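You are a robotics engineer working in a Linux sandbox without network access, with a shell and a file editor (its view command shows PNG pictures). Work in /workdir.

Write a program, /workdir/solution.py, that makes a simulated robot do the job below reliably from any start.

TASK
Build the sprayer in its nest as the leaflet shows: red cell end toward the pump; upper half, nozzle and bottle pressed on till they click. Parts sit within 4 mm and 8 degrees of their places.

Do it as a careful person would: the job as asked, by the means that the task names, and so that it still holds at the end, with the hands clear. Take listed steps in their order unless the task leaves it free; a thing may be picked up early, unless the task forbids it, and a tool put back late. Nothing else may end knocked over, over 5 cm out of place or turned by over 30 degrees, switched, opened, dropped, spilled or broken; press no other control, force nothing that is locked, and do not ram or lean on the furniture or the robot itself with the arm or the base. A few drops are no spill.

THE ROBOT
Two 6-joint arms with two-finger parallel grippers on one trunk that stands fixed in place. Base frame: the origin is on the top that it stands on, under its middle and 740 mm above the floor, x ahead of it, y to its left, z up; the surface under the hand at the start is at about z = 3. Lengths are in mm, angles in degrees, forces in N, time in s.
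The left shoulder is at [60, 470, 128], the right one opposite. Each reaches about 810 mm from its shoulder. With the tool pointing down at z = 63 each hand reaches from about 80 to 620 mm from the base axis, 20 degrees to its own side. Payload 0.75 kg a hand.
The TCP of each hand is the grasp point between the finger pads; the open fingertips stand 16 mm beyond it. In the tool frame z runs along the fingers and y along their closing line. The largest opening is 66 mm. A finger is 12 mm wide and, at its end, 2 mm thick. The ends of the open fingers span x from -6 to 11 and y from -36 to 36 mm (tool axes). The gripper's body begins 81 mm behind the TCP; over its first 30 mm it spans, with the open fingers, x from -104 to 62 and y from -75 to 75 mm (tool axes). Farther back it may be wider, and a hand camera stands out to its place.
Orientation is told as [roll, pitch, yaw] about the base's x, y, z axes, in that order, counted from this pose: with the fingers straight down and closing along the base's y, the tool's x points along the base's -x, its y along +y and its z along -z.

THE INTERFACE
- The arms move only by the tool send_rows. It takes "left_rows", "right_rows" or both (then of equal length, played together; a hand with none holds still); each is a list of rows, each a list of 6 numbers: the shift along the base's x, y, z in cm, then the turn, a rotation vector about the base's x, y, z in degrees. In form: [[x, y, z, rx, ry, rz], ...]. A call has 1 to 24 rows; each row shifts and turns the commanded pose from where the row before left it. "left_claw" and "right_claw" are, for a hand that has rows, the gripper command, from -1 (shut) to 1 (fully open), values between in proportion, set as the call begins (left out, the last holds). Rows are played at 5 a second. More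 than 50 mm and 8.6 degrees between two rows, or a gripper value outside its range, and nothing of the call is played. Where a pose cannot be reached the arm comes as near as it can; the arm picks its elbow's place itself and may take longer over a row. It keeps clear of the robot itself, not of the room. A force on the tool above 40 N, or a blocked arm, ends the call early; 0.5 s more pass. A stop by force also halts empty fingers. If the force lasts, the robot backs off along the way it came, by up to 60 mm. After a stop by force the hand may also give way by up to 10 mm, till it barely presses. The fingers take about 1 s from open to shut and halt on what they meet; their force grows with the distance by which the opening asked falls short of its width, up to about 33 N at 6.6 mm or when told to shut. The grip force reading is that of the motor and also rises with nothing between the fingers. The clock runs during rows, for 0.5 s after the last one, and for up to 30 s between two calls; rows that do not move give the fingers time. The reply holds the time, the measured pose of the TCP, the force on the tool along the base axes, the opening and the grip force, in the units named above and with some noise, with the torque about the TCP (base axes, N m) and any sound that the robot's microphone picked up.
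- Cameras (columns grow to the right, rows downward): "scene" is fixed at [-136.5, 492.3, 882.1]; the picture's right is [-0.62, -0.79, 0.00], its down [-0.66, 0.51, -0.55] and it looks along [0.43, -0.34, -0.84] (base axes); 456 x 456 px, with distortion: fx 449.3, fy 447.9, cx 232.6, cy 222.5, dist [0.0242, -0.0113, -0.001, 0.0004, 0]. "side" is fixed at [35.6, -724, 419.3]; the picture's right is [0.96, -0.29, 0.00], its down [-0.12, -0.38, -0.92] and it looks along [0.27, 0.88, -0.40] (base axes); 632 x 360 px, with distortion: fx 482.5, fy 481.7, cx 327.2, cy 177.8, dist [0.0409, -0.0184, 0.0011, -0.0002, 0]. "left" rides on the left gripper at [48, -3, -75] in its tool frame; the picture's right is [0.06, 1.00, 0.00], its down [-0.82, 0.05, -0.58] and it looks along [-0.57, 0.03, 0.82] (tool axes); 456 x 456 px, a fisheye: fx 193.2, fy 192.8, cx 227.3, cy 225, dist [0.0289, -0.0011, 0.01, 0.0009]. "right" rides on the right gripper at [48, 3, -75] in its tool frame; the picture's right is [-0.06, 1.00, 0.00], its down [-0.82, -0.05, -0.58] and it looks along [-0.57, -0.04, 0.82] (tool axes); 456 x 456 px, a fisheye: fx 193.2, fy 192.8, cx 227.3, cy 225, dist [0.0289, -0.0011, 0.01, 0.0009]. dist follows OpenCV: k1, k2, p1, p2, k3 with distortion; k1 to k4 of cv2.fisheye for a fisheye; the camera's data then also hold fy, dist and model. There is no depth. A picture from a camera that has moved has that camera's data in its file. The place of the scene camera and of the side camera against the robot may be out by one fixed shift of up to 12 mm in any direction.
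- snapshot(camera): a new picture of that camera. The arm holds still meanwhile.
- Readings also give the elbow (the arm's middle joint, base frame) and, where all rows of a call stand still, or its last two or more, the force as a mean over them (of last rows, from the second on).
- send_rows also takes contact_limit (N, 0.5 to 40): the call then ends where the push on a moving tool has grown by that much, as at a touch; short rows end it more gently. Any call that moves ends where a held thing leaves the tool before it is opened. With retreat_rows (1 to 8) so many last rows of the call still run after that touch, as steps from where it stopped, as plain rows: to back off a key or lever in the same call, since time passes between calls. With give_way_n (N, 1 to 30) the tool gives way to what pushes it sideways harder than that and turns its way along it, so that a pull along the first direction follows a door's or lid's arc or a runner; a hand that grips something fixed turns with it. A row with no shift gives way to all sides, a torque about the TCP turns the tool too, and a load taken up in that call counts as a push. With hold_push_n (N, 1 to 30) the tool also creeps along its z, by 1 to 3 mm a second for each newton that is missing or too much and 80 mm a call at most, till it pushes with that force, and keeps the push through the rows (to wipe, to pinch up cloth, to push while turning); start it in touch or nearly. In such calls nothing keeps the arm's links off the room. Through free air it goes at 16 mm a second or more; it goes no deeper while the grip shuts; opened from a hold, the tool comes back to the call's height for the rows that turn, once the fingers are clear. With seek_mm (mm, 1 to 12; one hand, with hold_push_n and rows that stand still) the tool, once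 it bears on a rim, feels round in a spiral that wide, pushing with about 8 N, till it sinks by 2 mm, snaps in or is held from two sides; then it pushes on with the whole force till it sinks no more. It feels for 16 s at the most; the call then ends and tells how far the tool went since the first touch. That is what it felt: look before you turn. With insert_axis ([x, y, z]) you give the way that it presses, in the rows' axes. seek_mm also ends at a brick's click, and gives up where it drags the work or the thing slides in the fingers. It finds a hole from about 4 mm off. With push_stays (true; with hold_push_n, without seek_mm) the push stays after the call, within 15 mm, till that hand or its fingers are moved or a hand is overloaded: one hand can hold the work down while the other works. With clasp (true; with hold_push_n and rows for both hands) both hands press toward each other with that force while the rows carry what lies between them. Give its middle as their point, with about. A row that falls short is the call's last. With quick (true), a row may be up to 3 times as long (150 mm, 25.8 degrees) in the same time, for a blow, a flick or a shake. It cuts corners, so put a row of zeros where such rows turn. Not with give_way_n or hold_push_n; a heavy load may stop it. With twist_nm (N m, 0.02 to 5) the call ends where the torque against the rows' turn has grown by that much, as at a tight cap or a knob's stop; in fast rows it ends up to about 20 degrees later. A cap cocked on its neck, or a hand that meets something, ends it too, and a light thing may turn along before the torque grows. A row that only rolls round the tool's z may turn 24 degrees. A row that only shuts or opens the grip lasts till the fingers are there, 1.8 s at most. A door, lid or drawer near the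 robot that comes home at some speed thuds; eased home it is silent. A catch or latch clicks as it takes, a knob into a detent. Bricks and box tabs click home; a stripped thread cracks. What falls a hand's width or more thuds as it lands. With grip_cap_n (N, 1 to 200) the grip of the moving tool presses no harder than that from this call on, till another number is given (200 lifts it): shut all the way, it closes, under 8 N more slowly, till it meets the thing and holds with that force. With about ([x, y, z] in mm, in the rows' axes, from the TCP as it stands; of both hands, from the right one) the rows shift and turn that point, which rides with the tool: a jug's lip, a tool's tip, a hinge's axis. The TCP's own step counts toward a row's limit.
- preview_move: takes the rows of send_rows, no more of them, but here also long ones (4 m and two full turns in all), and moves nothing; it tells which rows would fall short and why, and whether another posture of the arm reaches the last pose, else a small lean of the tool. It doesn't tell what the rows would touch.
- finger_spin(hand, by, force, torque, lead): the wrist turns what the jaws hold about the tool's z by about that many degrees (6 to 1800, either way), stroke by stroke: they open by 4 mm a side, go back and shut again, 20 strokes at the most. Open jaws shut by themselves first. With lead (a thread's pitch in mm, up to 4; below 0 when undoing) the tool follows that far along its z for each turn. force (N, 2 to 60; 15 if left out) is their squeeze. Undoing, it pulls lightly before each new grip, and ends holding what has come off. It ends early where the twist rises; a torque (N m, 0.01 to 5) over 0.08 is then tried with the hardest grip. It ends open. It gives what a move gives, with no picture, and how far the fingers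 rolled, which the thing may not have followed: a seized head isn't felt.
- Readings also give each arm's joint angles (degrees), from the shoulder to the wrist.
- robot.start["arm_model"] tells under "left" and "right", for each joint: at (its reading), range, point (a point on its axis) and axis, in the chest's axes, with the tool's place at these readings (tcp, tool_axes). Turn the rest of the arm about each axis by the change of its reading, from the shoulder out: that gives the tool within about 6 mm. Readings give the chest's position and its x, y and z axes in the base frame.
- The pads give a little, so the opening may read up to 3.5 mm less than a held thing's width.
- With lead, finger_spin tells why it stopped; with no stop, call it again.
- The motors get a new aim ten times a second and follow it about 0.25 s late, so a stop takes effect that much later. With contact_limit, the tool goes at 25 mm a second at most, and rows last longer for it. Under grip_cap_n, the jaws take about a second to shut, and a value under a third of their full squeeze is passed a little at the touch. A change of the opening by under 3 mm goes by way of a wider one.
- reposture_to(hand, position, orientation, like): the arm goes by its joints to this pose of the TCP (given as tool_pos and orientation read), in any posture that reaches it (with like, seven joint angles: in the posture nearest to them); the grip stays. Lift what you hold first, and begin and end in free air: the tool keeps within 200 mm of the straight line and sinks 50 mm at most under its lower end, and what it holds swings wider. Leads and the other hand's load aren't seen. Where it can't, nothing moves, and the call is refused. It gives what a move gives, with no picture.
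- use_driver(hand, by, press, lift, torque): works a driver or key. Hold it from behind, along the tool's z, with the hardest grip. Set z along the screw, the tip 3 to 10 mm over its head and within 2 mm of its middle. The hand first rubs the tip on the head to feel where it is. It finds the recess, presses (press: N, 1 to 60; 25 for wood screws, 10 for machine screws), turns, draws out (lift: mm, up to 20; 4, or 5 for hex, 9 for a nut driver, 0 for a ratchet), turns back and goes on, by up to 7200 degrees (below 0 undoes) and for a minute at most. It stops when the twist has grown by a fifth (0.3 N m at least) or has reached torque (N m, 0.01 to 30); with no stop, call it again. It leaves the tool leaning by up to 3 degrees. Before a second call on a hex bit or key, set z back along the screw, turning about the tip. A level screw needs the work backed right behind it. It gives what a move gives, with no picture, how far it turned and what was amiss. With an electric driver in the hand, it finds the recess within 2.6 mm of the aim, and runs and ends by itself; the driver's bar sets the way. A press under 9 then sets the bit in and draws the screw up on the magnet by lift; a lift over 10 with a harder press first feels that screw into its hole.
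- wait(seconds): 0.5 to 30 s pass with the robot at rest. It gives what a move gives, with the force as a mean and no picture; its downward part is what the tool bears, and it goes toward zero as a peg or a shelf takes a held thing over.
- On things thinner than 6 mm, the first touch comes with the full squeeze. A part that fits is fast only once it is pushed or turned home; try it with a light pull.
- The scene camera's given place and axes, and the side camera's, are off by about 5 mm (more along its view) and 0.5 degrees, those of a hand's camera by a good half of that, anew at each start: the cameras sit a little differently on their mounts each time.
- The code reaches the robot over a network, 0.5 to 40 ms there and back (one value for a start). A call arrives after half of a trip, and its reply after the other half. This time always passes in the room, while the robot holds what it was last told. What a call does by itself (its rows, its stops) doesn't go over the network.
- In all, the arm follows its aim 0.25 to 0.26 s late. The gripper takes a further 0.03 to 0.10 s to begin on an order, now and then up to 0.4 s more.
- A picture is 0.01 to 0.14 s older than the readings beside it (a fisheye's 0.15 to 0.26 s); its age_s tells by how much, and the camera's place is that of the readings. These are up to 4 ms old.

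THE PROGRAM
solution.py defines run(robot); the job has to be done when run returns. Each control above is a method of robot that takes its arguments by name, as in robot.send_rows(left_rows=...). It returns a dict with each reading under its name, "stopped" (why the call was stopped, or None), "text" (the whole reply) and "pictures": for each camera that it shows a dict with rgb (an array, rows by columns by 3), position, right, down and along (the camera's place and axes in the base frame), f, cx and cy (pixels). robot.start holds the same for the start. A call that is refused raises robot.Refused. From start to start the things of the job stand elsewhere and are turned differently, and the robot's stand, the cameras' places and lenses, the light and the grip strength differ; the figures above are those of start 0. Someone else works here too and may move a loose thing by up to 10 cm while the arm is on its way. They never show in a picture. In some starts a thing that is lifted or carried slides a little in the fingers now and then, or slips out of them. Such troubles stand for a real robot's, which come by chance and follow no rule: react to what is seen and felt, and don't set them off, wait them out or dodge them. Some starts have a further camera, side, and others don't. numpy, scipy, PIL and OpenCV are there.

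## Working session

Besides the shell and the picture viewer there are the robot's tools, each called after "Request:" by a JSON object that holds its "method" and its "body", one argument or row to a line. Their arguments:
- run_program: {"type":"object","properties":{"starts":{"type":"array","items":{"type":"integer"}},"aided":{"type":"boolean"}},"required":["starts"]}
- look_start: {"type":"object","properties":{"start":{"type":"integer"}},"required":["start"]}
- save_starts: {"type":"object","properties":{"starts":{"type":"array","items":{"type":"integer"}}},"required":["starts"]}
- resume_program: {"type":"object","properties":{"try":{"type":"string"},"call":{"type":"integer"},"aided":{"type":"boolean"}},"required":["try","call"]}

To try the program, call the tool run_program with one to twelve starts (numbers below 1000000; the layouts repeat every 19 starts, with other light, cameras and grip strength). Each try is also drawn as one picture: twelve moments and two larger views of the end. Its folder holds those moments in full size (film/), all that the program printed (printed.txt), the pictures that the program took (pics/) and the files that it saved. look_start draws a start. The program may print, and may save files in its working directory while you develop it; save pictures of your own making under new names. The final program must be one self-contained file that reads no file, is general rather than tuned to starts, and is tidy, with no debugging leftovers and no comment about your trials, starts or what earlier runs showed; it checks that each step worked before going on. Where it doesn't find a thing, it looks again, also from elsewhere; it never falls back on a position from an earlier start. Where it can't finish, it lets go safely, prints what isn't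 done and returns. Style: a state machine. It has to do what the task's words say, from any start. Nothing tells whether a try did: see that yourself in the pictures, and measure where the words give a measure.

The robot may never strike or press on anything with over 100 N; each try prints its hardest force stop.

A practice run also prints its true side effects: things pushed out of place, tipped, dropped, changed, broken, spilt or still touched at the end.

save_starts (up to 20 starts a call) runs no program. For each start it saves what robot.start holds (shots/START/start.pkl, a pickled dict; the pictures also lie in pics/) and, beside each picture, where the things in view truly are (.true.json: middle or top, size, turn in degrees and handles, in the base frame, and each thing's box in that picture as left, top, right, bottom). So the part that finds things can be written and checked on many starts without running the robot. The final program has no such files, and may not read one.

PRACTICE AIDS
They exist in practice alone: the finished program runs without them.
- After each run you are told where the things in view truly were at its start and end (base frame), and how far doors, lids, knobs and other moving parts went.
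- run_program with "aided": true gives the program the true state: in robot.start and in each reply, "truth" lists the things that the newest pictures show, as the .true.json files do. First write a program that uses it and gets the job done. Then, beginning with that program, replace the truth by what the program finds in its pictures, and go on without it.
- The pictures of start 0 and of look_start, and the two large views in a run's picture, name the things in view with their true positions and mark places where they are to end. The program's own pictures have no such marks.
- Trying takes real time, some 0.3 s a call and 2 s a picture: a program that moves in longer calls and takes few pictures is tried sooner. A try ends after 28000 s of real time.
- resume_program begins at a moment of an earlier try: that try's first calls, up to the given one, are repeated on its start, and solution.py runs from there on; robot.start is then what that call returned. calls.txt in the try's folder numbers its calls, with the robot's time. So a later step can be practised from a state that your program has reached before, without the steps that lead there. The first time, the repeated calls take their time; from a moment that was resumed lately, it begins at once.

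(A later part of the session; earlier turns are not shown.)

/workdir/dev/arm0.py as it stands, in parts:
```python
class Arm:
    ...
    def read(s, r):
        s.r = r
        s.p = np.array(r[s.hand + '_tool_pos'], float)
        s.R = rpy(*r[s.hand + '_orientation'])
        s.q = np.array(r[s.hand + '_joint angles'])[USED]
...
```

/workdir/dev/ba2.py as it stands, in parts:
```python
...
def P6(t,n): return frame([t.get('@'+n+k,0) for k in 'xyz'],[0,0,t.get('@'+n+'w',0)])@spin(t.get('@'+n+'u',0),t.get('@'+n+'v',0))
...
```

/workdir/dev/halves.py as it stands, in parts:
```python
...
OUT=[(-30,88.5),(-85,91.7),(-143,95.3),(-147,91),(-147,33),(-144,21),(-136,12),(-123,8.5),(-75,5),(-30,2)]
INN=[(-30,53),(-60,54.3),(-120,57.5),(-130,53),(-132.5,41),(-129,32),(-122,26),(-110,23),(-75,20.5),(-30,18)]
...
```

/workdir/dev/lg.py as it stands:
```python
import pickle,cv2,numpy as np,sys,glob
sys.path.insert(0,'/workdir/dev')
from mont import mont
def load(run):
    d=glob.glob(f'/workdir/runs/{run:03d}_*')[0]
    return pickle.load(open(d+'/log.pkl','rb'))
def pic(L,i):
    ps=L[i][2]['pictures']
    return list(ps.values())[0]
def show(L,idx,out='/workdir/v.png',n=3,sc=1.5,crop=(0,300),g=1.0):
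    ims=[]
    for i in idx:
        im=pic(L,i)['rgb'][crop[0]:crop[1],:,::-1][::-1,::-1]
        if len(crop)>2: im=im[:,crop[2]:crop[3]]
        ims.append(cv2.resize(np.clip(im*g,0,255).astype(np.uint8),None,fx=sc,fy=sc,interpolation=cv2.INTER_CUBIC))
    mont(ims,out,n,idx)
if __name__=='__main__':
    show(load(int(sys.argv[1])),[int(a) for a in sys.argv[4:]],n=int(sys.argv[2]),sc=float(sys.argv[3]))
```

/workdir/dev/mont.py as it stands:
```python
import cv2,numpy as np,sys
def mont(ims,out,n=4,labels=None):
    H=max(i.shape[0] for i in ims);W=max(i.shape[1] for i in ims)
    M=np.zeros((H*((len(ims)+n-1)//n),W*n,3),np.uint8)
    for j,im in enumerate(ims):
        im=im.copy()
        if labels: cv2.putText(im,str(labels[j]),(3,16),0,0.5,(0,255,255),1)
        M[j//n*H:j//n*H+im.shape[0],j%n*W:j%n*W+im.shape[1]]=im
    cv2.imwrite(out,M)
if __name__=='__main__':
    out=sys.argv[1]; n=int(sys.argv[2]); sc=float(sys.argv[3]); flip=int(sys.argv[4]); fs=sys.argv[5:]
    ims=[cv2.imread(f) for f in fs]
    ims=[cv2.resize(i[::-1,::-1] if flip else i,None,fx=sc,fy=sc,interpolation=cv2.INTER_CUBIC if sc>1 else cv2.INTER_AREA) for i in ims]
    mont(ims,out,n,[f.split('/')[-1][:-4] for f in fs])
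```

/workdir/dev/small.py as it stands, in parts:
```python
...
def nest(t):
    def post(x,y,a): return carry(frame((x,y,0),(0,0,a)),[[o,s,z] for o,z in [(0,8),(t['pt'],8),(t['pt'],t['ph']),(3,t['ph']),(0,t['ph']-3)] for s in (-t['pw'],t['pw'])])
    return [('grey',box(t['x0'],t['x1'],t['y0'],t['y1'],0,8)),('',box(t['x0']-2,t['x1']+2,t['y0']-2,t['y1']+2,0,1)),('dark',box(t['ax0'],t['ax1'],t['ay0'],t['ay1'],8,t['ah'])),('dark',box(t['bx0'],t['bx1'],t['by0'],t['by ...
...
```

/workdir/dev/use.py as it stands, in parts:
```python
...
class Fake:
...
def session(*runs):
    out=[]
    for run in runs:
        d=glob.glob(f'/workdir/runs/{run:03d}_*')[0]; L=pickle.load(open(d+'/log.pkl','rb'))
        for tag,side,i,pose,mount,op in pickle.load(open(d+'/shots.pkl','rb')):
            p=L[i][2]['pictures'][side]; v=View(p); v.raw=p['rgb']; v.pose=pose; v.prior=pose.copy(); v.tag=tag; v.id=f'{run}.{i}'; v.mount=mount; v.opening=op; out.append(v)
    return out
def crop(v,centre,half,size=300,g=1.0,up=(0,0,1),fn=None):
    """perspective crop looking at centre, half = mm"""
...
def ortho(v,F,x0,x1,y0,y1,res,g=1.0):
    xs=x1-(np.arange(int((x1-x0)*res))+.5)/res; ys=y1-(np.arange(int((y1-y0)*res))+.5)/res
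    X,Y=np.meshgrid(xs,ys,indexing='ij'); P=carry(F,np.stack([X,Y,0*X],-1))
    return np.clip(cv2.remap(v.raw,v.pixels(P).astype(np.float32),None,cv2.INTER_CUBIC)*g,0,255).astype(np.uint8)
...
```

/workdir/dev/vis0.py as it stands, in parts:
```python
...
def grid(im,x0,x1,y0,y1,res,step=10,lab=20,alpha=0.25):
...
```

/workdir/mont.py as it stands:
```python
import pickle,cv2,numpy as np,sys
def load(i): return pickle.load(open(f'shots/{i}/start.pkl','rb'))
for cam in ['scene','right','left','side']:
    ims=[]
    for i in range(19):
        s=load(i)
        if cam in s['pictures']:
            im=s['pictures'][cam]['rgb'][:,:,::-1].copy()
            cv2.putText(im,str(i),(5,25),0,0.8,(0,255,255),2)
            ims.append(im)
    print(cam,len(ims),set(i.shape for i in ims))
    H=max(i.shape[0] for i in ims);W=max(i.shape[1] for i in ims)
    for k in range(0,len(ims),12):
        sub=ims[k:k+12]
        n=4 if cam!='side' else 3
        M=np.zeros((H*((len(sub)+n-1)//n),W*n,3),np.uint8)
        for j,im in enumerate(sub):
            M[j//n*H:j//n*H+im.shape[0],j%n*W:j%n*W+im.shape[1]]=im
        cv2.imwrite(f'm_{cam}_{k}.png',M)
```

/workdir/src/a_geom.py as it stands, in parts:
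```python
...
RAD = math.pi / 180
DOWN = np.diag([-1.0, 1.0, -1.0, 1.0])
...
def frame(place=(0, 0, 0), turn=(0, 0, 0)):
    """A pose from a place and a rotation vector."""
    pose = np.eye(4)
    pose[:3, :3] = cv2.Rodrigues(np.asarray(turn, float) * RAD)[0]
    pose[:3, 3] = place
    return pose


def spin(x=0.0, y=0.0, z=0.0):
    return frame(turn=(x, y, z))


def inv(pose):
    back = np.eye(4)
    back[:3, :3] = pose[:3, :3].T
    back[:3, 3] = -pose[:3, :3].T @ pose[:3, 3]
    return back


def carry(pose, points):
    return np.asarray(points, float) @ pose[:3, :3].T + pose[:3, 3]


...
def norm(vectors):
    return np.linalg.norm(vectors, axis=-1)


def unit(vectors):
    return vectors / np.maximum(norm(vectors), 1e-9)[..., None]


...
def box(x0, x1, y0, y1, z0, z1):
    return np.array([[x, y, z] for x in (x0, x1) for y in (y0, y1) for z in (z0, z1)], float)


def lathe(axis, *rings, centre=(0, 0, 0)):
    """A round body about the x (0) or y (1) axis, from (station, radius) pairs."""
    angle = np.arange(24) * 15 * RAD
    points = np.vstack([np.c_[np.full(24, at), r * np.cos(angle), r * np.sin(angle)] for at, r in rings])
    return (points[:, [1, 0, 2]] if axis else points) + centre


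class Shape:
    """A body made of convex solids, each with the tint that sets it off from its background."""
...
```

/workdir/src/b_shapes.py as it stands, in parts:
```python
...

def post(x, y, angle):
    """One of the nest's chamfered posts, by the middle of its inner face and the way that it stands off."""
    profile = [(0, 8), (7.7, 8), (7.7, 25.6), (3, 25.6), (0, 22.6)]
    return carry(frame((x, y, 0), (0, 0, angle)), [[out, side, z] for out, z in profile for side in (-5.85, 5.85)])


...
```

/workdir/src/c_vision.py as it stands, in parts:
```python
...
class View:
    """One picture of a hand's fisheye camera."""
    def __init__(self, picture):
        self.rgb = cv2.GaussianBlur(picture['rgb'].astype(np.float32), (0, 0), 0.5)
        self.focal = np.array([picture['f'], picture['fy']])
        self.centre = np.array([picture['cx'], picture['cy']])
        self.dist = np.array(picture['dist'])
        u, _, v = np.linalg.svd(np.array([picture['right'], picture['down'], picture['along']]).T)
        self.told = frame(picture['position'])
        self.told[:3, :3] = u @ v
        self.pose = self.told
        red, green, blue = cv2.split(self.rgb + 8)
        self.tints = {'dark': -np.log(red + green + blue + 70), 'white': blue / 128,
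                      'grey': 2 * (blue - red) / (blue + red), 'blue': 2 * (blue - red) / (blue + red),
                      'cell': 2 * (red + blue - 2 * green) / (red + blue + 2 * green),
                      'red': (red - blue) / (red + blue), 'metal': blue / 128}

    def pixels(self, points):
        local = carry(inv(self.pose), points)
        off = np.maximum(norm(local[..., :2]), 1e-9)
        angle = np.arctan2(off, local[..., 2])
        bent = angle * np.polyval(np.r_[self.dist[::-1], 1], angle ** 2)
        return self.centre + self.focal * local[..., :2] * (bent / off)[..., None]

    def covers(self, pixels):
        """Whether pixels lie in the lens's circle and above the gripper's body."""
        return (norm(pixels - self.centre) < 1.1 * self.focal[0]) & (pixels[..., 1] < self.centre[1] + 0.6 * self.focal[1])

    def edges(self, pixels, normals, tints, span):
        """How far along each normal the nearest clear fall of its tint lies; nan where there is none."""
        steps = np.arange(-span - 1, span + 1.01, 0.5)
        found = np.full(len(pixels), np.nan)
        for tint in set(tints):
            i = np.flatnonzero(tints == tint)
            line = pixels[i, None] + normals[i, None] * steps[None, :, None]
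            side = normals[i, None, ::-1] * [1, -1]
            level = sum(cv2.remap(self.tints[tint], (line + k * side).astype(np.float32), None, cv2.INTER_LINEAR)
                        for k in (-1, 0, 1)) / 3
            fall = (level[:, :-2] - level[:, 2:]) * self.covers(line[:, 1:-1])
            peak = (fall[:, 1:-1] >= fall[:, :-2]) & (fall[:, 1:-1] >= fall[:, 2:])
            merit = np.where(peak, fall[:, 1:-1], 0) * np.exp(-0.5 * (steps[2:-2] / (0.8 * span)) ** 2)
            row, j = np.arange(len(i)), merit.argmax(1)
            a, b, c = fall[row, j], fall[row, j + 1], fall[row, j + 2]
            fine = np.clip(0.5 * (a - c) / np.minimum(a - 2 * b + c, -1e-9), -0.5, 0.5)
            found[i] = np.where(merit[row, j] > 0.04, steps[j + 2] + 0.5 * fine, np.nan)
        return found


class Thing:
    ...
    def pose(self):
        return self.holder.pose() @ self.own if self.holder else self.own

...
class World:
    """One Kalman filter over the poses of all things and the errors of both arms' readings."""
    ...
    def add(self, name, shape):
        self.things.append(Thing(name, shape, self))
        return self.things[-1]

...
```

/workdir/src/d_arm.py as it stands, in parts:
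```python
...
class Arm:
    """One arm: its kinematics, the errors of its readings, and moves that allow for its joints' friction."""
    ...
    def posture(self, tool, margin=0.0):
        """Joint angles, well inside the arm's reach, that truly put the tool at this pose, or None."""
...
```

View /workdir/v.png

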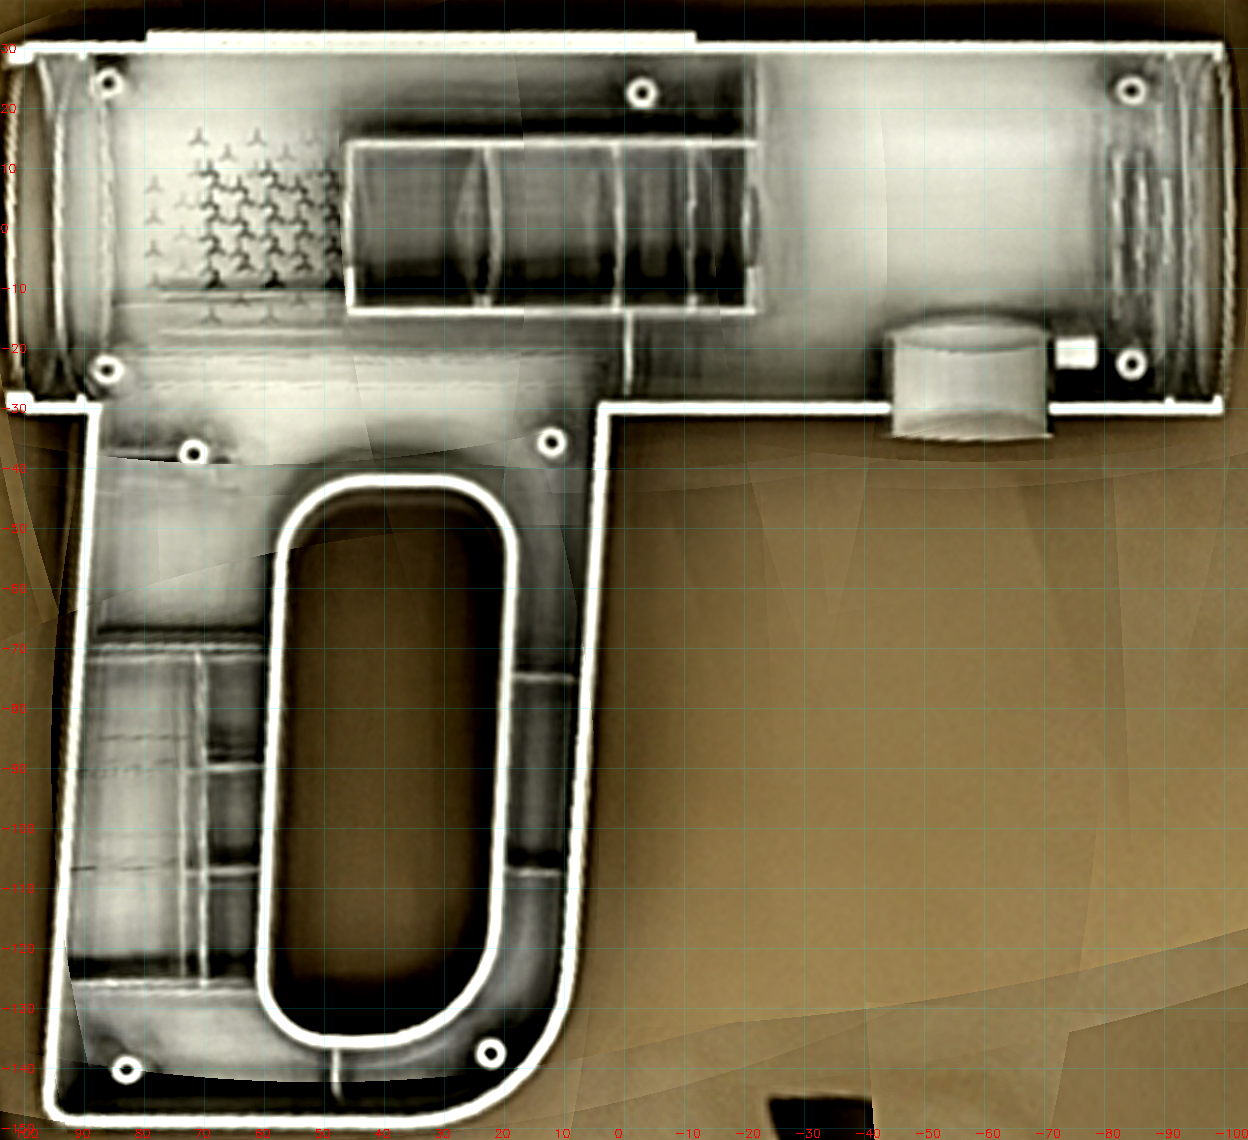

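```bash
cd /workdir/dev; cat > t.py <<'E'
from halves import *
t,P=pickle.load(open('halves.pkl','rb'))['lower']; V={v.id:v for v in session(12) if v.tag=='lower'}
for k in V: V[k].pose=P[k]
C=P6(t,'l'); ims=[]; lab=[]
for i in (170,172,177,179,184,190):
    v=V[f'12.{i}']; ims.append(grid(ortho(v,C@frame((0,0,-3)),-135,-62,52,100,5.5,1.4),-135,-62,52,100,5.5,10,10,0.15)); lab.append(str(carry(inv(C),v.pose[:3,3]).round(0)))
mont(ims,'../v2.png',6,lab); a=cv2.imread('../v2.png')
import lg
L=lg.load(6); ims=[]
S=L[0][2]['truth'] if 'truth' in L[0][2] else None
for i in (148,150,152,155,157,159,161):
    p=lg.pic(L,i); v=View(p); v.raw=p['rgb']; tr=[x for x in eval(open('../shots/1/pics/000_scene.true.json').read())['things'] if 'pump' in x['name']][0]
    ims.append(crop(v,tr['centre'],62,264,1.0))
mont(ims[:6],'../v2.png',6); b=cv2.imread('../v2.png'); cv2.imwrite('../v.png',np.vstack([a,b]))
E
python3 t.py
```

```text
(no output)
```

View /workdir/v.png

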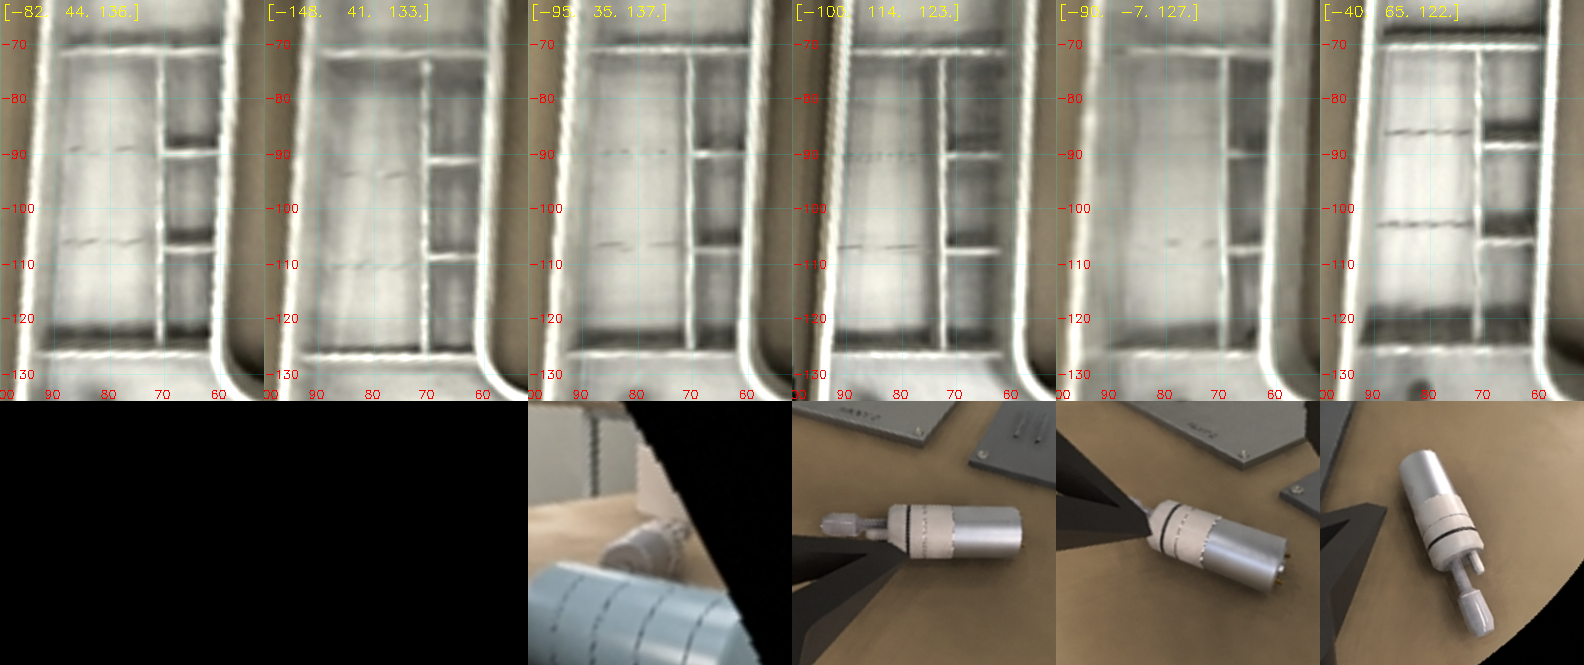

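```bash
cd /workdir/dev; cat > t.py <<'E'
from halves import *
import json
H=pickle.load(open('halves.pkl','rb'))
for tag in H:
    t=H[tag][0]; O=np.array(OUT,float); I=np.array(INN,float); N=unit(O-I)
    print((O+N*np.array([t[f'o{i}'] for i in range(10)])[:,None]).round(1).tolist()); print((I+N*np.array([t[f'i{i}'] for i in range(10)])[:,None]).round(1).tolist())
TR={}
for s in range(19):
    d={}
    for f in glob.glob(f'../shots/{s}/pics/*.true.json'):
        for x in json.load(open(f))['things']: d[x['name']]=x
    TR[s]=d; off=np.array(d['sprayer bottle']['centre'][:2])-[239,-322]; off=(off/50).round()*50
    f=lambda n,o=0:'(%4d,%4d,%2d) %4d/%2d'%(*(np.array(d[n]['centre'][:2])-o),d[n]['centre'][2],d[n]['yaw'],d[n]['tilt']) if n in d else '?'
    print('%2d'%s,'%4d %3d'%tuple(off),'leaf',f('sprayer leaflet',off),'low',f('lower housing half'),'up',f('upper housing half'),'pump',f('sprayer pump',off),'cell',f('purple battery cell',off))
pickle.dump(TR,open('truth.pkl','wb'))
E
python3 t.py
```

```text
[[-30.0, 89.2], [-85.7, 92.8], [-143.9, 96.9], [-149.8, 97.2], [-150.1, 31.3], [-145.2, 20.1], [-136.6, 11.4], [-123.4, 8.0], [-75.0, 5.0], [-30.0, 2.2]]
[[-30.0, 53.2], [-61.4, 56.4], [-121.0, 59.1], [-132.1, 57.7], [-135.0, 39.6], [-131.0, 30.5], [-124.0, 24.0], [-110.7, 22.2], [-75.0, 20.6], [-30.0, 18.8]]
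[[-30.0, 88.4], [-85.2, 92.0], [-143.4, 96.0], [-149.0, 95.5], [-149.5, 31.6], [-144.9, 20.3], [-136.2, 11.8], [-123.3, 8.2], [-75.0, 5.2], [-30.0, 2.2]]
[[-30.0, 52.7], [-61.4, 56.4], [-121.0, 59.2], [-132.2, 57.8], [-135.5, 39.4], [-131.3, 30.3], [-124.1, 23.9], [-111.1, 21.7], [-75.0, 20.1], [-30.0, 18.4]]
 0    0  50 leaf ( 552,-155,133)  -88/ 0 low ( 160, 267, 8)  -68/ 2 up ( 445, 387,10)  -85/ 0 pump ( 370,-160,12)   -8/90 cell ( 309,  -1,15) -113/ 0
 1    0   0 leaf ( 560, -90,133)  -92/ 0 low ( 142, 186, 8)  -64/ 2 up ( 470, 399,10)   76/ 0 pump (  96,-175,12)  114/ 0 cell ( 303,-473, 7) -128/ 0
 2    0   0 leaf ( 574,-178,133)  -92/ 0 low ( 178, 266, 8)  -66/ 2 up ( 491, 354,10)  136/ 0 pump ( 124,-123,12)  116/ 0 cell ( 299,  99,15)  109/ 0
 3 -100   0 leaf ( 568,-129,133)  -93/ 0 low ( 207, 248, 8)  -96/ 2 up ( 448, 301,10)  175/ 0 pump ( 254,-172,18)  110/ 0 cell ( 376,-406, 7)  -86/ 0
 4  -50   0 leaf ( 563,-186,133)  -87/ 0 low ( 136, 232, 8)  -82/ 2 up ( 389, 254,10)   -8/ 0 pump ( 186,  -8,20)  155/ 0 cell ( 290, -54,15)   10/ 0
 5   50  50 leaf ( 584,-120,133)  -90/ 0 low ( 367, 294, 8) -101/ 2 up ( 644, 303,10)   29/ 0 pump ( 320, -72,20)  140/ 0 cell ( 177,-427, 7)   74/ 0
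 6    0   0 leaf ( 577, -99,133)  -91/ 0 low ( 172, 238, 8) -101/ 2 up ( 493, 312,10) -157/ 0 pump ( 142, -83,12)  -90/ 0 cell ( 267, -75,15)  -67/ 0
 7 -100   0 leaf ( 555,-165,133)  -90/ 0 low ( 104, 238, 8)  -85/ 2 up ( 420, 294,10)  -71/ 0 pump ( 411,  57,12)   91/ 0 cell ( 355,  95,15)   41/ 0
 8    0   0 leaf ( 569, -91,133)  -87/ 0 low ( 203, 250, 8) -105/ 2 up ( 497, 308,10)  134/ 0 pump ( 243, -83,20)  -33/ 0 cell ( 214,  17,15)  146/ 0
 9 -150  50 leaf ( 574,-148,133)  -90/ 0 low (  21, 251, 8)  -69/ 2 up ( 351, 405,10) -139/ 0 pump ( 299,-156,15)   28/55 cell ( 270, -43,15)   76/ 0
10    0   0 leaf ( 559,-212,133)  -84/ 0 low ( 163, 250, 8)  -59/ 2 up ( 482, 336,10)   66/ 0 pump ( 345,-429,12)   30/ 0 cell ( 337,-168,12)  -40/13
11    0  50 leaf ( 557,-157,133)  -91/ 0 low ( 259, 277, 8)  -96/ 2 up ( 544, 235,10)   91/ 0 pump ( 360,-419,12)   90/ 0 cell ( 286, -57,15)  163/ 0
12   50   0 leaf ( 565,-108,133)  -93/ 0 low ( 345, 250, 8)  -55/ 2 up ( 611, 258,10)   81/ 0 pump (  49,-108,12)  -34/ 0 cell ( 243, -87,15)  179/ 0
13 -100   0 leaf ( 554,-139,133)  -85/ 0 low ( 175, 196, 8)  -53/ 2 up ( 437, 384,10)  104/ 0 pump ( 219, -49,20)  -68/ 0 cell ( 272,  33,15)   86/ 0
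14  -50  50 leaf ( 548, -76,133)  -87/ 0 low ( 219, 317, 8)  -98/ 2 up ( 468, 330,10)   22/ 0 pump ( 317,-146,20) -116/ 0 cell ( 231,-412, 7) -112/ 0
15  -50  50 leaf ( 569,-146,133)  -86/ 0 low ( 141, 260, 8)  -71/ 2 up ( 504, 313,10)   22/ 0 pump ( 250,-127,20)  127/ 0 cell ( 317,-407, 7)  -45/ 0
16  -50  50 leaf ( 571,-126,133)  -89/ 0 low ( 222, 252, 8)  -76/ 2 up ( 479, 363,10)   97/ 0 pump ( 319,-242,18)   89/ 0 cell ( 394,-162,11) -134/11
17   50  50 leaf ( 560,-124,133)  -86/ 0 low ( 277, 322, 8) -112/ 2 up ( 527, 366,10)  -89/ 0 pump ( 307,  17,20)  143/ 0 cell ( 390,-179,13)  -79/ 0
18   50 -50 leaf ( 555,-152,133)  -88/ 0 low ( 314, 220, 8) -117/ 2 up ( 590, 349,10) -153/ 0 pump ( 374,-432,12) -145/ 0 cell ( 168,-189,13)   59/16
```

```bash
cd /workdir/src; python3 - <<'E'
s=open('b_shapes.py').read()
s=s[:s.index('def post')]+'''def slab(length, width, height):
    """A grey plate; the skirt leaves out its lower edges, which lie in shade."""
    x, y = length / 2, width / 2
    return [('grey', box(-x, x, -y, y, 0, height)), ('', box(-x - 2, x + 2, -y - 2, y + 2, 0, 1))]


def post(x, y, angle):
    """One of the nest's chamfered posts, by the middle of its inner face and the way that it stands off."""
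    profile = [(0, 8), (7.1, 8), (7.1, 25.8), (3, 25.8), (0, 22.8)]
    return 'dark', carry(frame((x, y, 0), (0, 0, angle)), [[out, side, z] for out, z in profile for side in (-5.6, 5.6)])


def oval(angles, width, height, power):
    """Points (x, z) on a rounded oval."""
    wave = np.c_[np.cos(angles * RAD), np.sin(angles * RAD)]
    return np.sign(wave) * np.abs(wave) ** (2 / power) * [width, height]


def trough(outer, inner, y0, y1):
    """A thin wall between two (x, z) curves, drawn out along y, as convex strips."""
    return [np.array([[x, y, z] for x, z in np.r_[outer[i:i + 2], inner[i:i + 2]] for y in (y0, y1)])
            for i in range(len(outer) - 1)]


def housing(side, depth, power, profile, *extras):
    """A housing half, below (-1) or above (1) the parting plane: barrel along y, handle toward -x."""
    angles = np.linspace(0, 180, 11)
    solids = trough(oval(angles, 31, depth, power), oval(angles, 28.5, depth - 2.5, power), -99.8, 99.8)
    angles = np.linspace(0, 180, 7)
    solids += [carry(frame((0, -58.2, 0), (0, 0, 90)), strip)
               for strip in trough(oval(angles, 14, 14, 2), oval(angles, 13, 13, 2), 26, 34.5)]
    outer = np.array([(-30, 88.8), (-85.5, 92.4), (-143.6, 96.4), (-149.4, 95), (-149.8, 31.4), (-145, 20.2),
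                      (-136.4, 11.6), (-123.4, 8.1), (-75, 5.1), (-30, 2.2)])
    inner = np.array([(-30, 53), (-61.4, 56.4), (-121, 59.2), (-131.5, 55.5), (-135.2, 39.5), (-131.1, 30.4),
                      (-124, 24), (-110.8, 22), (-75, 20.4), (-30, 18.6)])
    across = unit(outer - inner)
    for i in range(len(outer) - 1):
        solids.append(np.array([[*point, z] for inset, z in profile for k in (i, i + 1)
                                for point in (outer[k] - inset * across[k], inner[k] + inset * across[k])]))
    solids.append(np.array([[x, y, z] for inset, z in profile for x in (-30, inset - 43) for y in (10, 70)]))
    for y, fillet in ((54, -6), (19.2, 7.4)):
        solids.append(np.array([[*point, z] for point in ((-43, y), (-43 - abs(fillet), y), (-43, y + fillet))
                                for _, z in profile[:2]]))
    return Shape(*[('shell', solid * [1, 1, side]) for solid in solids + list(extras)])


def end_plate(half_thickness):
    rim = oval(np.arange(28) * 360 / 28, 28.1, 16.8, 2.46)
    return 'white', np.array([[x, y, z] for x, z in rim for y in (-half_thickness, half_thickness)])


NEST = Shape(*slab(220.4, 240.2, 8),
             ('dark', box(-85.6, 8, 64.4, 88, 8, 13.4)), ('dark', box(-66.4, 7.7, 9.3, 15.9, 8, 13.4)),
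             post(90.6, 89.3, 0), post(90.4, -82.1, 0), post(25.8, -86.2, 180),
             post(-5.9, 2.3, -90), post(-79.9, 98.2, 90), post(-93.2, 59.9, 180))
TRAY = Shape(*slab(269.1, 179.3, 6))
LOWER = housing(-1, 17.9, 2.5, [(-0.2, 0), (0.1, 1), (5, 13.5)], box(29, 32.6, -11.7, 79.6, 0, 3.4))
UPPER = housing(1, 18.9, 2.74, [(0.2, 0), (0.4, 10.7), (1.5, 12.6)])
CELL = Shape(('cell', lathe(0, (-24.3, 7), (24.3, 7))))
PUMP = Shape(('any', lathe(0, (-30, 11.7), (3, 11.7))), ('any', lathe(0, (3, 12), (28.5, 12), (30, 10.5))))
COLLAR = Shape(('white', lathe(0, (-11.3, 12.2), (11.3, 12.2))), ('white', lathe(0, (-11.3, 13.2), (-8.3, 13.2))),
               ('white', lathe(0, (8.3, 13.2), (11.3, 13.2))))
MUZZLE = Shape(end_plate(2.4), ('white', lathe(1, (-2.4, 3.9), (-9.7, 3.9), (-10.7, 2.9))))
PANEL = Shape(end_plate(3.0))
NOZZLE = Shape(('blue', lathe(1, (10, 8.45), (-6.7, 8.45), (-9.8, 5.6), (-10.1, 1.5))))
BOTTLE = Shape(('white', lathe(0, (-54.5, 16), (-51, 18), (18.8, 18), (30.4, 9.4))),
               ('white', lathe(0, (30.4, 9.4), (52.3, 9.4), (53.8, 8.2))))
'''
open('b_shapes.py','w').write(s)
s=open('c_vision.py').read()
a=s.index("        self.tints = {"); b=s.index("    def pixels")
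s=s[:a]+'''        cool = 2 * (blue - red) / (blue + red)
        self.tints = {'dark': -np.log(red + green + blue + 70), 'white': blue / 128, 'shell': blue / 128,
                      'grey': cool, 'blue': cool, 'cell': 2 * (red + blue - 2 * green) / (red + blue + 2 * green),
                      'any': cv2.merge([green / 128, cool * 2])}

'''+s[b:]
s=s.replace("            fall = (level[:, :-2] - level[:, 2:]) * self.covers(line[:, 1:-1])","""            fall = level[:, :-2] - level[:, 2:]
            fall = (norm(fall) if tint == 'any' else fall) * self.covers(line[:, 1:-1])""")
open('c_vision.py','w').write(s)
E
cat > e_parts.py <<'E'


# ---------------------------------------------------------------- the parts, their grips and their places

class Grip:
    """Where the pads meet a part, in its own frame. With yaw 0 they close along its y."""

    def __init__(self, point, width, yaw=0.0, bite=4.0, room=9.0, cost=0.0):
        self.point, self.width, self.yaw, self.bite, self.room, self.cost = point, width, yaw, bite, room, cost

    def tools(self):
        """Each pose of the tool that makes this grip, with how awkward it is."""
        for flip in (0, 180):
            for tilt in (0, 10, -10, 20, -20, 30, -30, 38, -38, 45, -45):
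                yield (frame(self.point, (0, 0, self.yaw + flip)) @ spin(y=tilt) @ DOWN @ frame((-3, 0, self.bite - 15.4)),
                       self.cost + abs(tilt) / 10)


def handle_grips(height):
    grips = [Grip((x, 9.5 - 0.05 * x, height), 15, -3, room=10, cost=0.5 + abs(x + 84) / 30) for x in (-84, -108)]
    grips += [Grip((x, 70.6 - 0.056 * x, height), 35, -3.2, room=9, cost=abs(x + 66) / 30) for x in (-66, -88, -110)]
    return grips + [Grip((-142.3, 40, height), 14.5, 90, room=10, cost=3.5)]


class Part:
    """A part: its seat in the lower half's frame, the way it goes in, and its place on the tray if it has one."""

    def __init__(self, name, shape, seat, grips, drop=0.0, entry=(0, 0, -1), stock=None, lying=0.0):
        self.name, self.shape, self.seat, self.grips = name, shape, seat, grips
        self.drop, self.entry, self.stock, self.lying = drop, np.array(entry, float), stock, lying


HOUSING_IN_NEST = frame((58.2, -0.2, 27.5))
TRAY_BESIDE_NEST = frame((20, -245.3, 0))
PARTS = {part.name: part for part in [
    Part('lower half', LOWER, frame(), handle_grips(-6.5), lying=20.5),
    Part('cell', CELL, frame((-98.8, 80.3, -5)), [Grip((0, 0, 0), 14.3, bite=3.5)], drop=7, lying=7.2),
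    Part('pump', PUMP, frame((0, 12, 0), (0, 0, -90)), [Grip((0, 0, 0), 24, bite=4)], drop=5, lying=12),
    Part('collar', COLLAR, frame((-26.7, -57.9, 0)), [Grip((0, 0, 7), 22.6, 90, bite=4, room=6)],
         stock=frame((-75, 3.9, 20))),
    Part('muzzle plate', MUZZLE, frame((0, -95, 0)), [Grip((0, 0, 11), 4.9, bite=4.5, room=7)],
         stock=frame((89.8, -32.1, 23.3))),
    Part('switch panel', PANEL, frame((0, 94.5, 0)), [Grip((0, 0, 11), 6, bite=4.5, room=7)],
         stock=frame((89.9, 41.3, 23.3))),
    Part('upper half', UPPER, frame(), handle_grips(7)),
    Part('nozzle', NOZZLE, frame((0, -107.5, 0)), [Grip((0, -1, 0), 17, 90, bite=4, room=7)], entry=(0, 1, 0),
         stock=frame((28.9, -61.9, 15.3))),
    Part('bottle', BOTTLE, frame((-73, -57.9, 0)), [Grip((-5, 0, 0), 36, bite=6)], entry=(1, 0, 0),
         stock=frame((-66.1, -57.2, 24.3))),
]}
HAND = np.array([[x, y, z] for x in (-104, -20, 62) for y in (-75, 0, 75) for z in (-81, -111)], float)
E
cd ../dev; cat > plantest.py <<'E'
from use import *
TR=pickle.load(open('truth.pkl','rb'))
NAMES={'lower half':'lower housing half','upper half':'upper housing half','cell':'purple battery cell','pump':'sprayer pump'}
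def true_pose(name,x):
    c=np.array(x['centre'],float); yaw=x['yaw']
    if 'half' in name: return frame((c[0],c[1],20.6 if 'lower' in name else 0),(0,0,yaw+90))@frame((58.5,0,0))@spin(y=-2.45 if 'lower' in name else 0)
    if name=='cell': return frame(c,(0,0,yaw+90))
    if name=='pump': return frame(c,(0,0,yaw))@frame((-17,0,0))
def clear(M,nest):
    P=carry(inv(nest)@M,HAND); Q=carry(M,HAND)
    return Q[:,2].min()>40 and not((P[:,0]>160+.5*P[:,2])&(P[:,1]<160)&(P[:,1]>-410)&(P[:,0]<405)).any() and norm(Q[:,:2]).min()>60
if __name__=='__main__':
  for s in range(19):
    S=pickle.load(open(f'../shots/{s}/start.pkl','rb')); w=World(); A=[Arm(Fake(S),h,w) for h in ('left','right')]
    d=TR[s]; off=((np.array(d['sprayer bottle']['centre'][:2])-[239,-322])/50).round()*50; nest=frame((285+off[0],-20+off[1],0)); o=[]
    for n,p in PARTS.items():
        src=nest@TRAY_BESIDE_NEST@p.stock if p.stock is not None else true_pose(n,d[NAMES[n]]); dst=nest@HOUSING_IN_NEST@p.seat
        C=sorted([(c,gi,ai,M) for gi,g in enumerate(p.grips) for M,c in g.tools() for ai in (0,1)],key=lambda x:x[:3]); r='--'; can=set()
        for c,gi,ai,M in C:
            ok=[clear(x@M,nest) and A[ai].posture(x@M,2) is not None for x in (src,dst)]
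            if all(ok): r='LR'[ai]+f'g{gi}t{np.degrees(np.arccos(-M[2,2])):.0f}'; break
            if ok[0]: can.add('pick'+'LR'[ai])
            if ok[1]: can.add('put'+'LR'[ai])
        o.append(n[:4]+':'+(r if r!='--' else str(sorted(can))))
    print(s,off,*o)
E
python3 plantest.py
```

```text
0 [ 0. 50.] lowe:Lg2t0 cell:Lg0t0 pump:Rg0t0 coll:Rg0t0 muzz:Rg0t0 swit:['pickR', 'putL'] uppe:Lg2t0 nozz:Rg0t0 bott:Rg0t0
1 [0. 0.] lowe:Lg2t0 cell:Rg0t0 pump:Rg0t0 coll:Rg0t0 muzz:Rg0t0 swit:Rg0t20 uppe:Lg2t0 nozz:Rg0t0 bott:Rg0t0
2 [0. 0.] lowe:Lg2t0 cell:Lg0t0 pump:Rg0t0 coll:Rg0t0 muzz:Rg0t0 swit:Rg0t20 uppe:Lg2t0 nozz:Rg0t0 bott:Rg0t0
3 [-100.    0.] lowe:Lg2t0 cell:Rg0t0 pump:Rg0t0 coll:Rg0t0 muzz:Rg0t0 swit:Rg0t0 uppe:Lg2t0 nozz:Rg0t0 bott:Rg0t0
4 [-50.   0.] lowe:Lg2t0 cell:Lg0t0 pump:Lg0t0 coll:Rg0t0 muzz:Rg0t0 swit:Rg0t10 uppe:Lg2t0 nozz:Rg0t0 bott:Rg0t0
5 [50. 50.] lowe:Lg2t0 cell:Rg0t38 pump:Lg0t10 coll:Rg0t0 muzz:Rg0t0 swit:['pickR', 'putL'] uppe:Lg2t0 nozz:Rg0t0 bott:Rg0t0
6 [0. 0.] lowe:Lg2t0 cell:Lg0t0 pump:Lg0t0 coll:Rg0t0 muzz:Rg0t0 swit:Rg0t20 uppe:Lg2t0 nozz:Rg0t0 bott:Rg0t0
7 [-100.    0.] lowe:Lg2t0 cell:Lg0t0 pump:Lg0t0 coll:Rg0t0 muzz:Rg0t0 swit:Rg0t0 uppe:Lg2t0 nozz:Rg0t0 bott:Rg0t0
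8 [0. 0.] lowe:Lg2t0 cell:Lg0t0 pump:Lg0t0 coll:Rg0t0 muzz:Rg0t0 swit:Rg0t20 uppe:Lg2t0 nozz:Rg0t0 bott:Rg0t0
9 [-150.   50.] lowe:Lg2t0 cell:['pickL', 'pickR', 'putL', 'putR'] pump:Lg0t0 coll:Rg0t0 muzz:Rg0t0 swit:Rg0t45 uppe:Lg2t0 nozz:Rg0t0 bott:Rg0t0
10 [0. 0.] lowe:Lg2t0 cell:Rg0t0 pump:Rg0t0 coll:Rg0t0 muzz:Rg0t0 swit:Rg0t20 uppe:Lg2t0 nozz:Rg0t0 bott:Rg0t0
11 [ 0. 50.] lowe:Lg2t0 cell:Lg0t0 pump:Rg0t0 coll:Rg0t0 muzz:Rg0t0 swit:['pickR', 'putL'] uppe:['putL', 'putR'] nozz:Rg0t0 bott:Rg0t0
12 [50.  0.] lowe:Lg2t0 cell:Rg0t0 pump:Lg0t0 coll:Rg0t0 muzz:Rg0t0 swit:Rg0t30 uppe:Lg0t10 nozz:Rg0t0 bott:Rg0t0
13 [-100.    0.] lowe:Lg2t0 cell:Lg0t0 pump:Rg0t30 coll:Rg0t0 muzz:Rg0t0 swit:Rg0t0 uppe:Lg2t0 nozz:Rg0t0 bott:Rg0t0
14 [-50.  50.] lowe:Lg2t0 cell:Rg0t10 pump:Lg0t0 coll:Rg0t0 muzz:Rg0t0 swit:['pickR', 'putL'] uppe:Lg2t0 nozz:Rg0t0 bott:Rg0t0
15 [-50.  50.] lowe:Lg2t0 cell:Rg0t10 pump:Lg0t0 coll:Rg0t0 muzz:Rg0t0 swit:['pickR', 'putL'] uppe:Lg2t0 nozz:Rg0t0 bott:Rg0t0
16 [-50.  50.] lowe:Lg2t0 cell:Rg0t10 pump:Rg0t0 coll:Rg0t0 muzz:Rg0t0 swit:['pickR', 'putL'] uppe:Lg2t0 nozz:Rg0t0 bott:Rg0t0
17 [50. 50.] lowe:Lg2t0 cell:Rg0t38 pump:Lg0t0 coll:Rg0t0 muzz:Rg0t0 swit:['pickR', 'putL'] uppe:Lg2t0 nozz:Rg0t0 bott:Rg0t0
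18 [ 50. -50.] lowe:Lg2t0 cell:Rg0t0 pump:Rg0t0 coll:Rg0t0 muzz:Rg0t0 swit:Rg0t10 uppe:Lg0t0 nozz:Rg0t0 bott:Rg0t0
```

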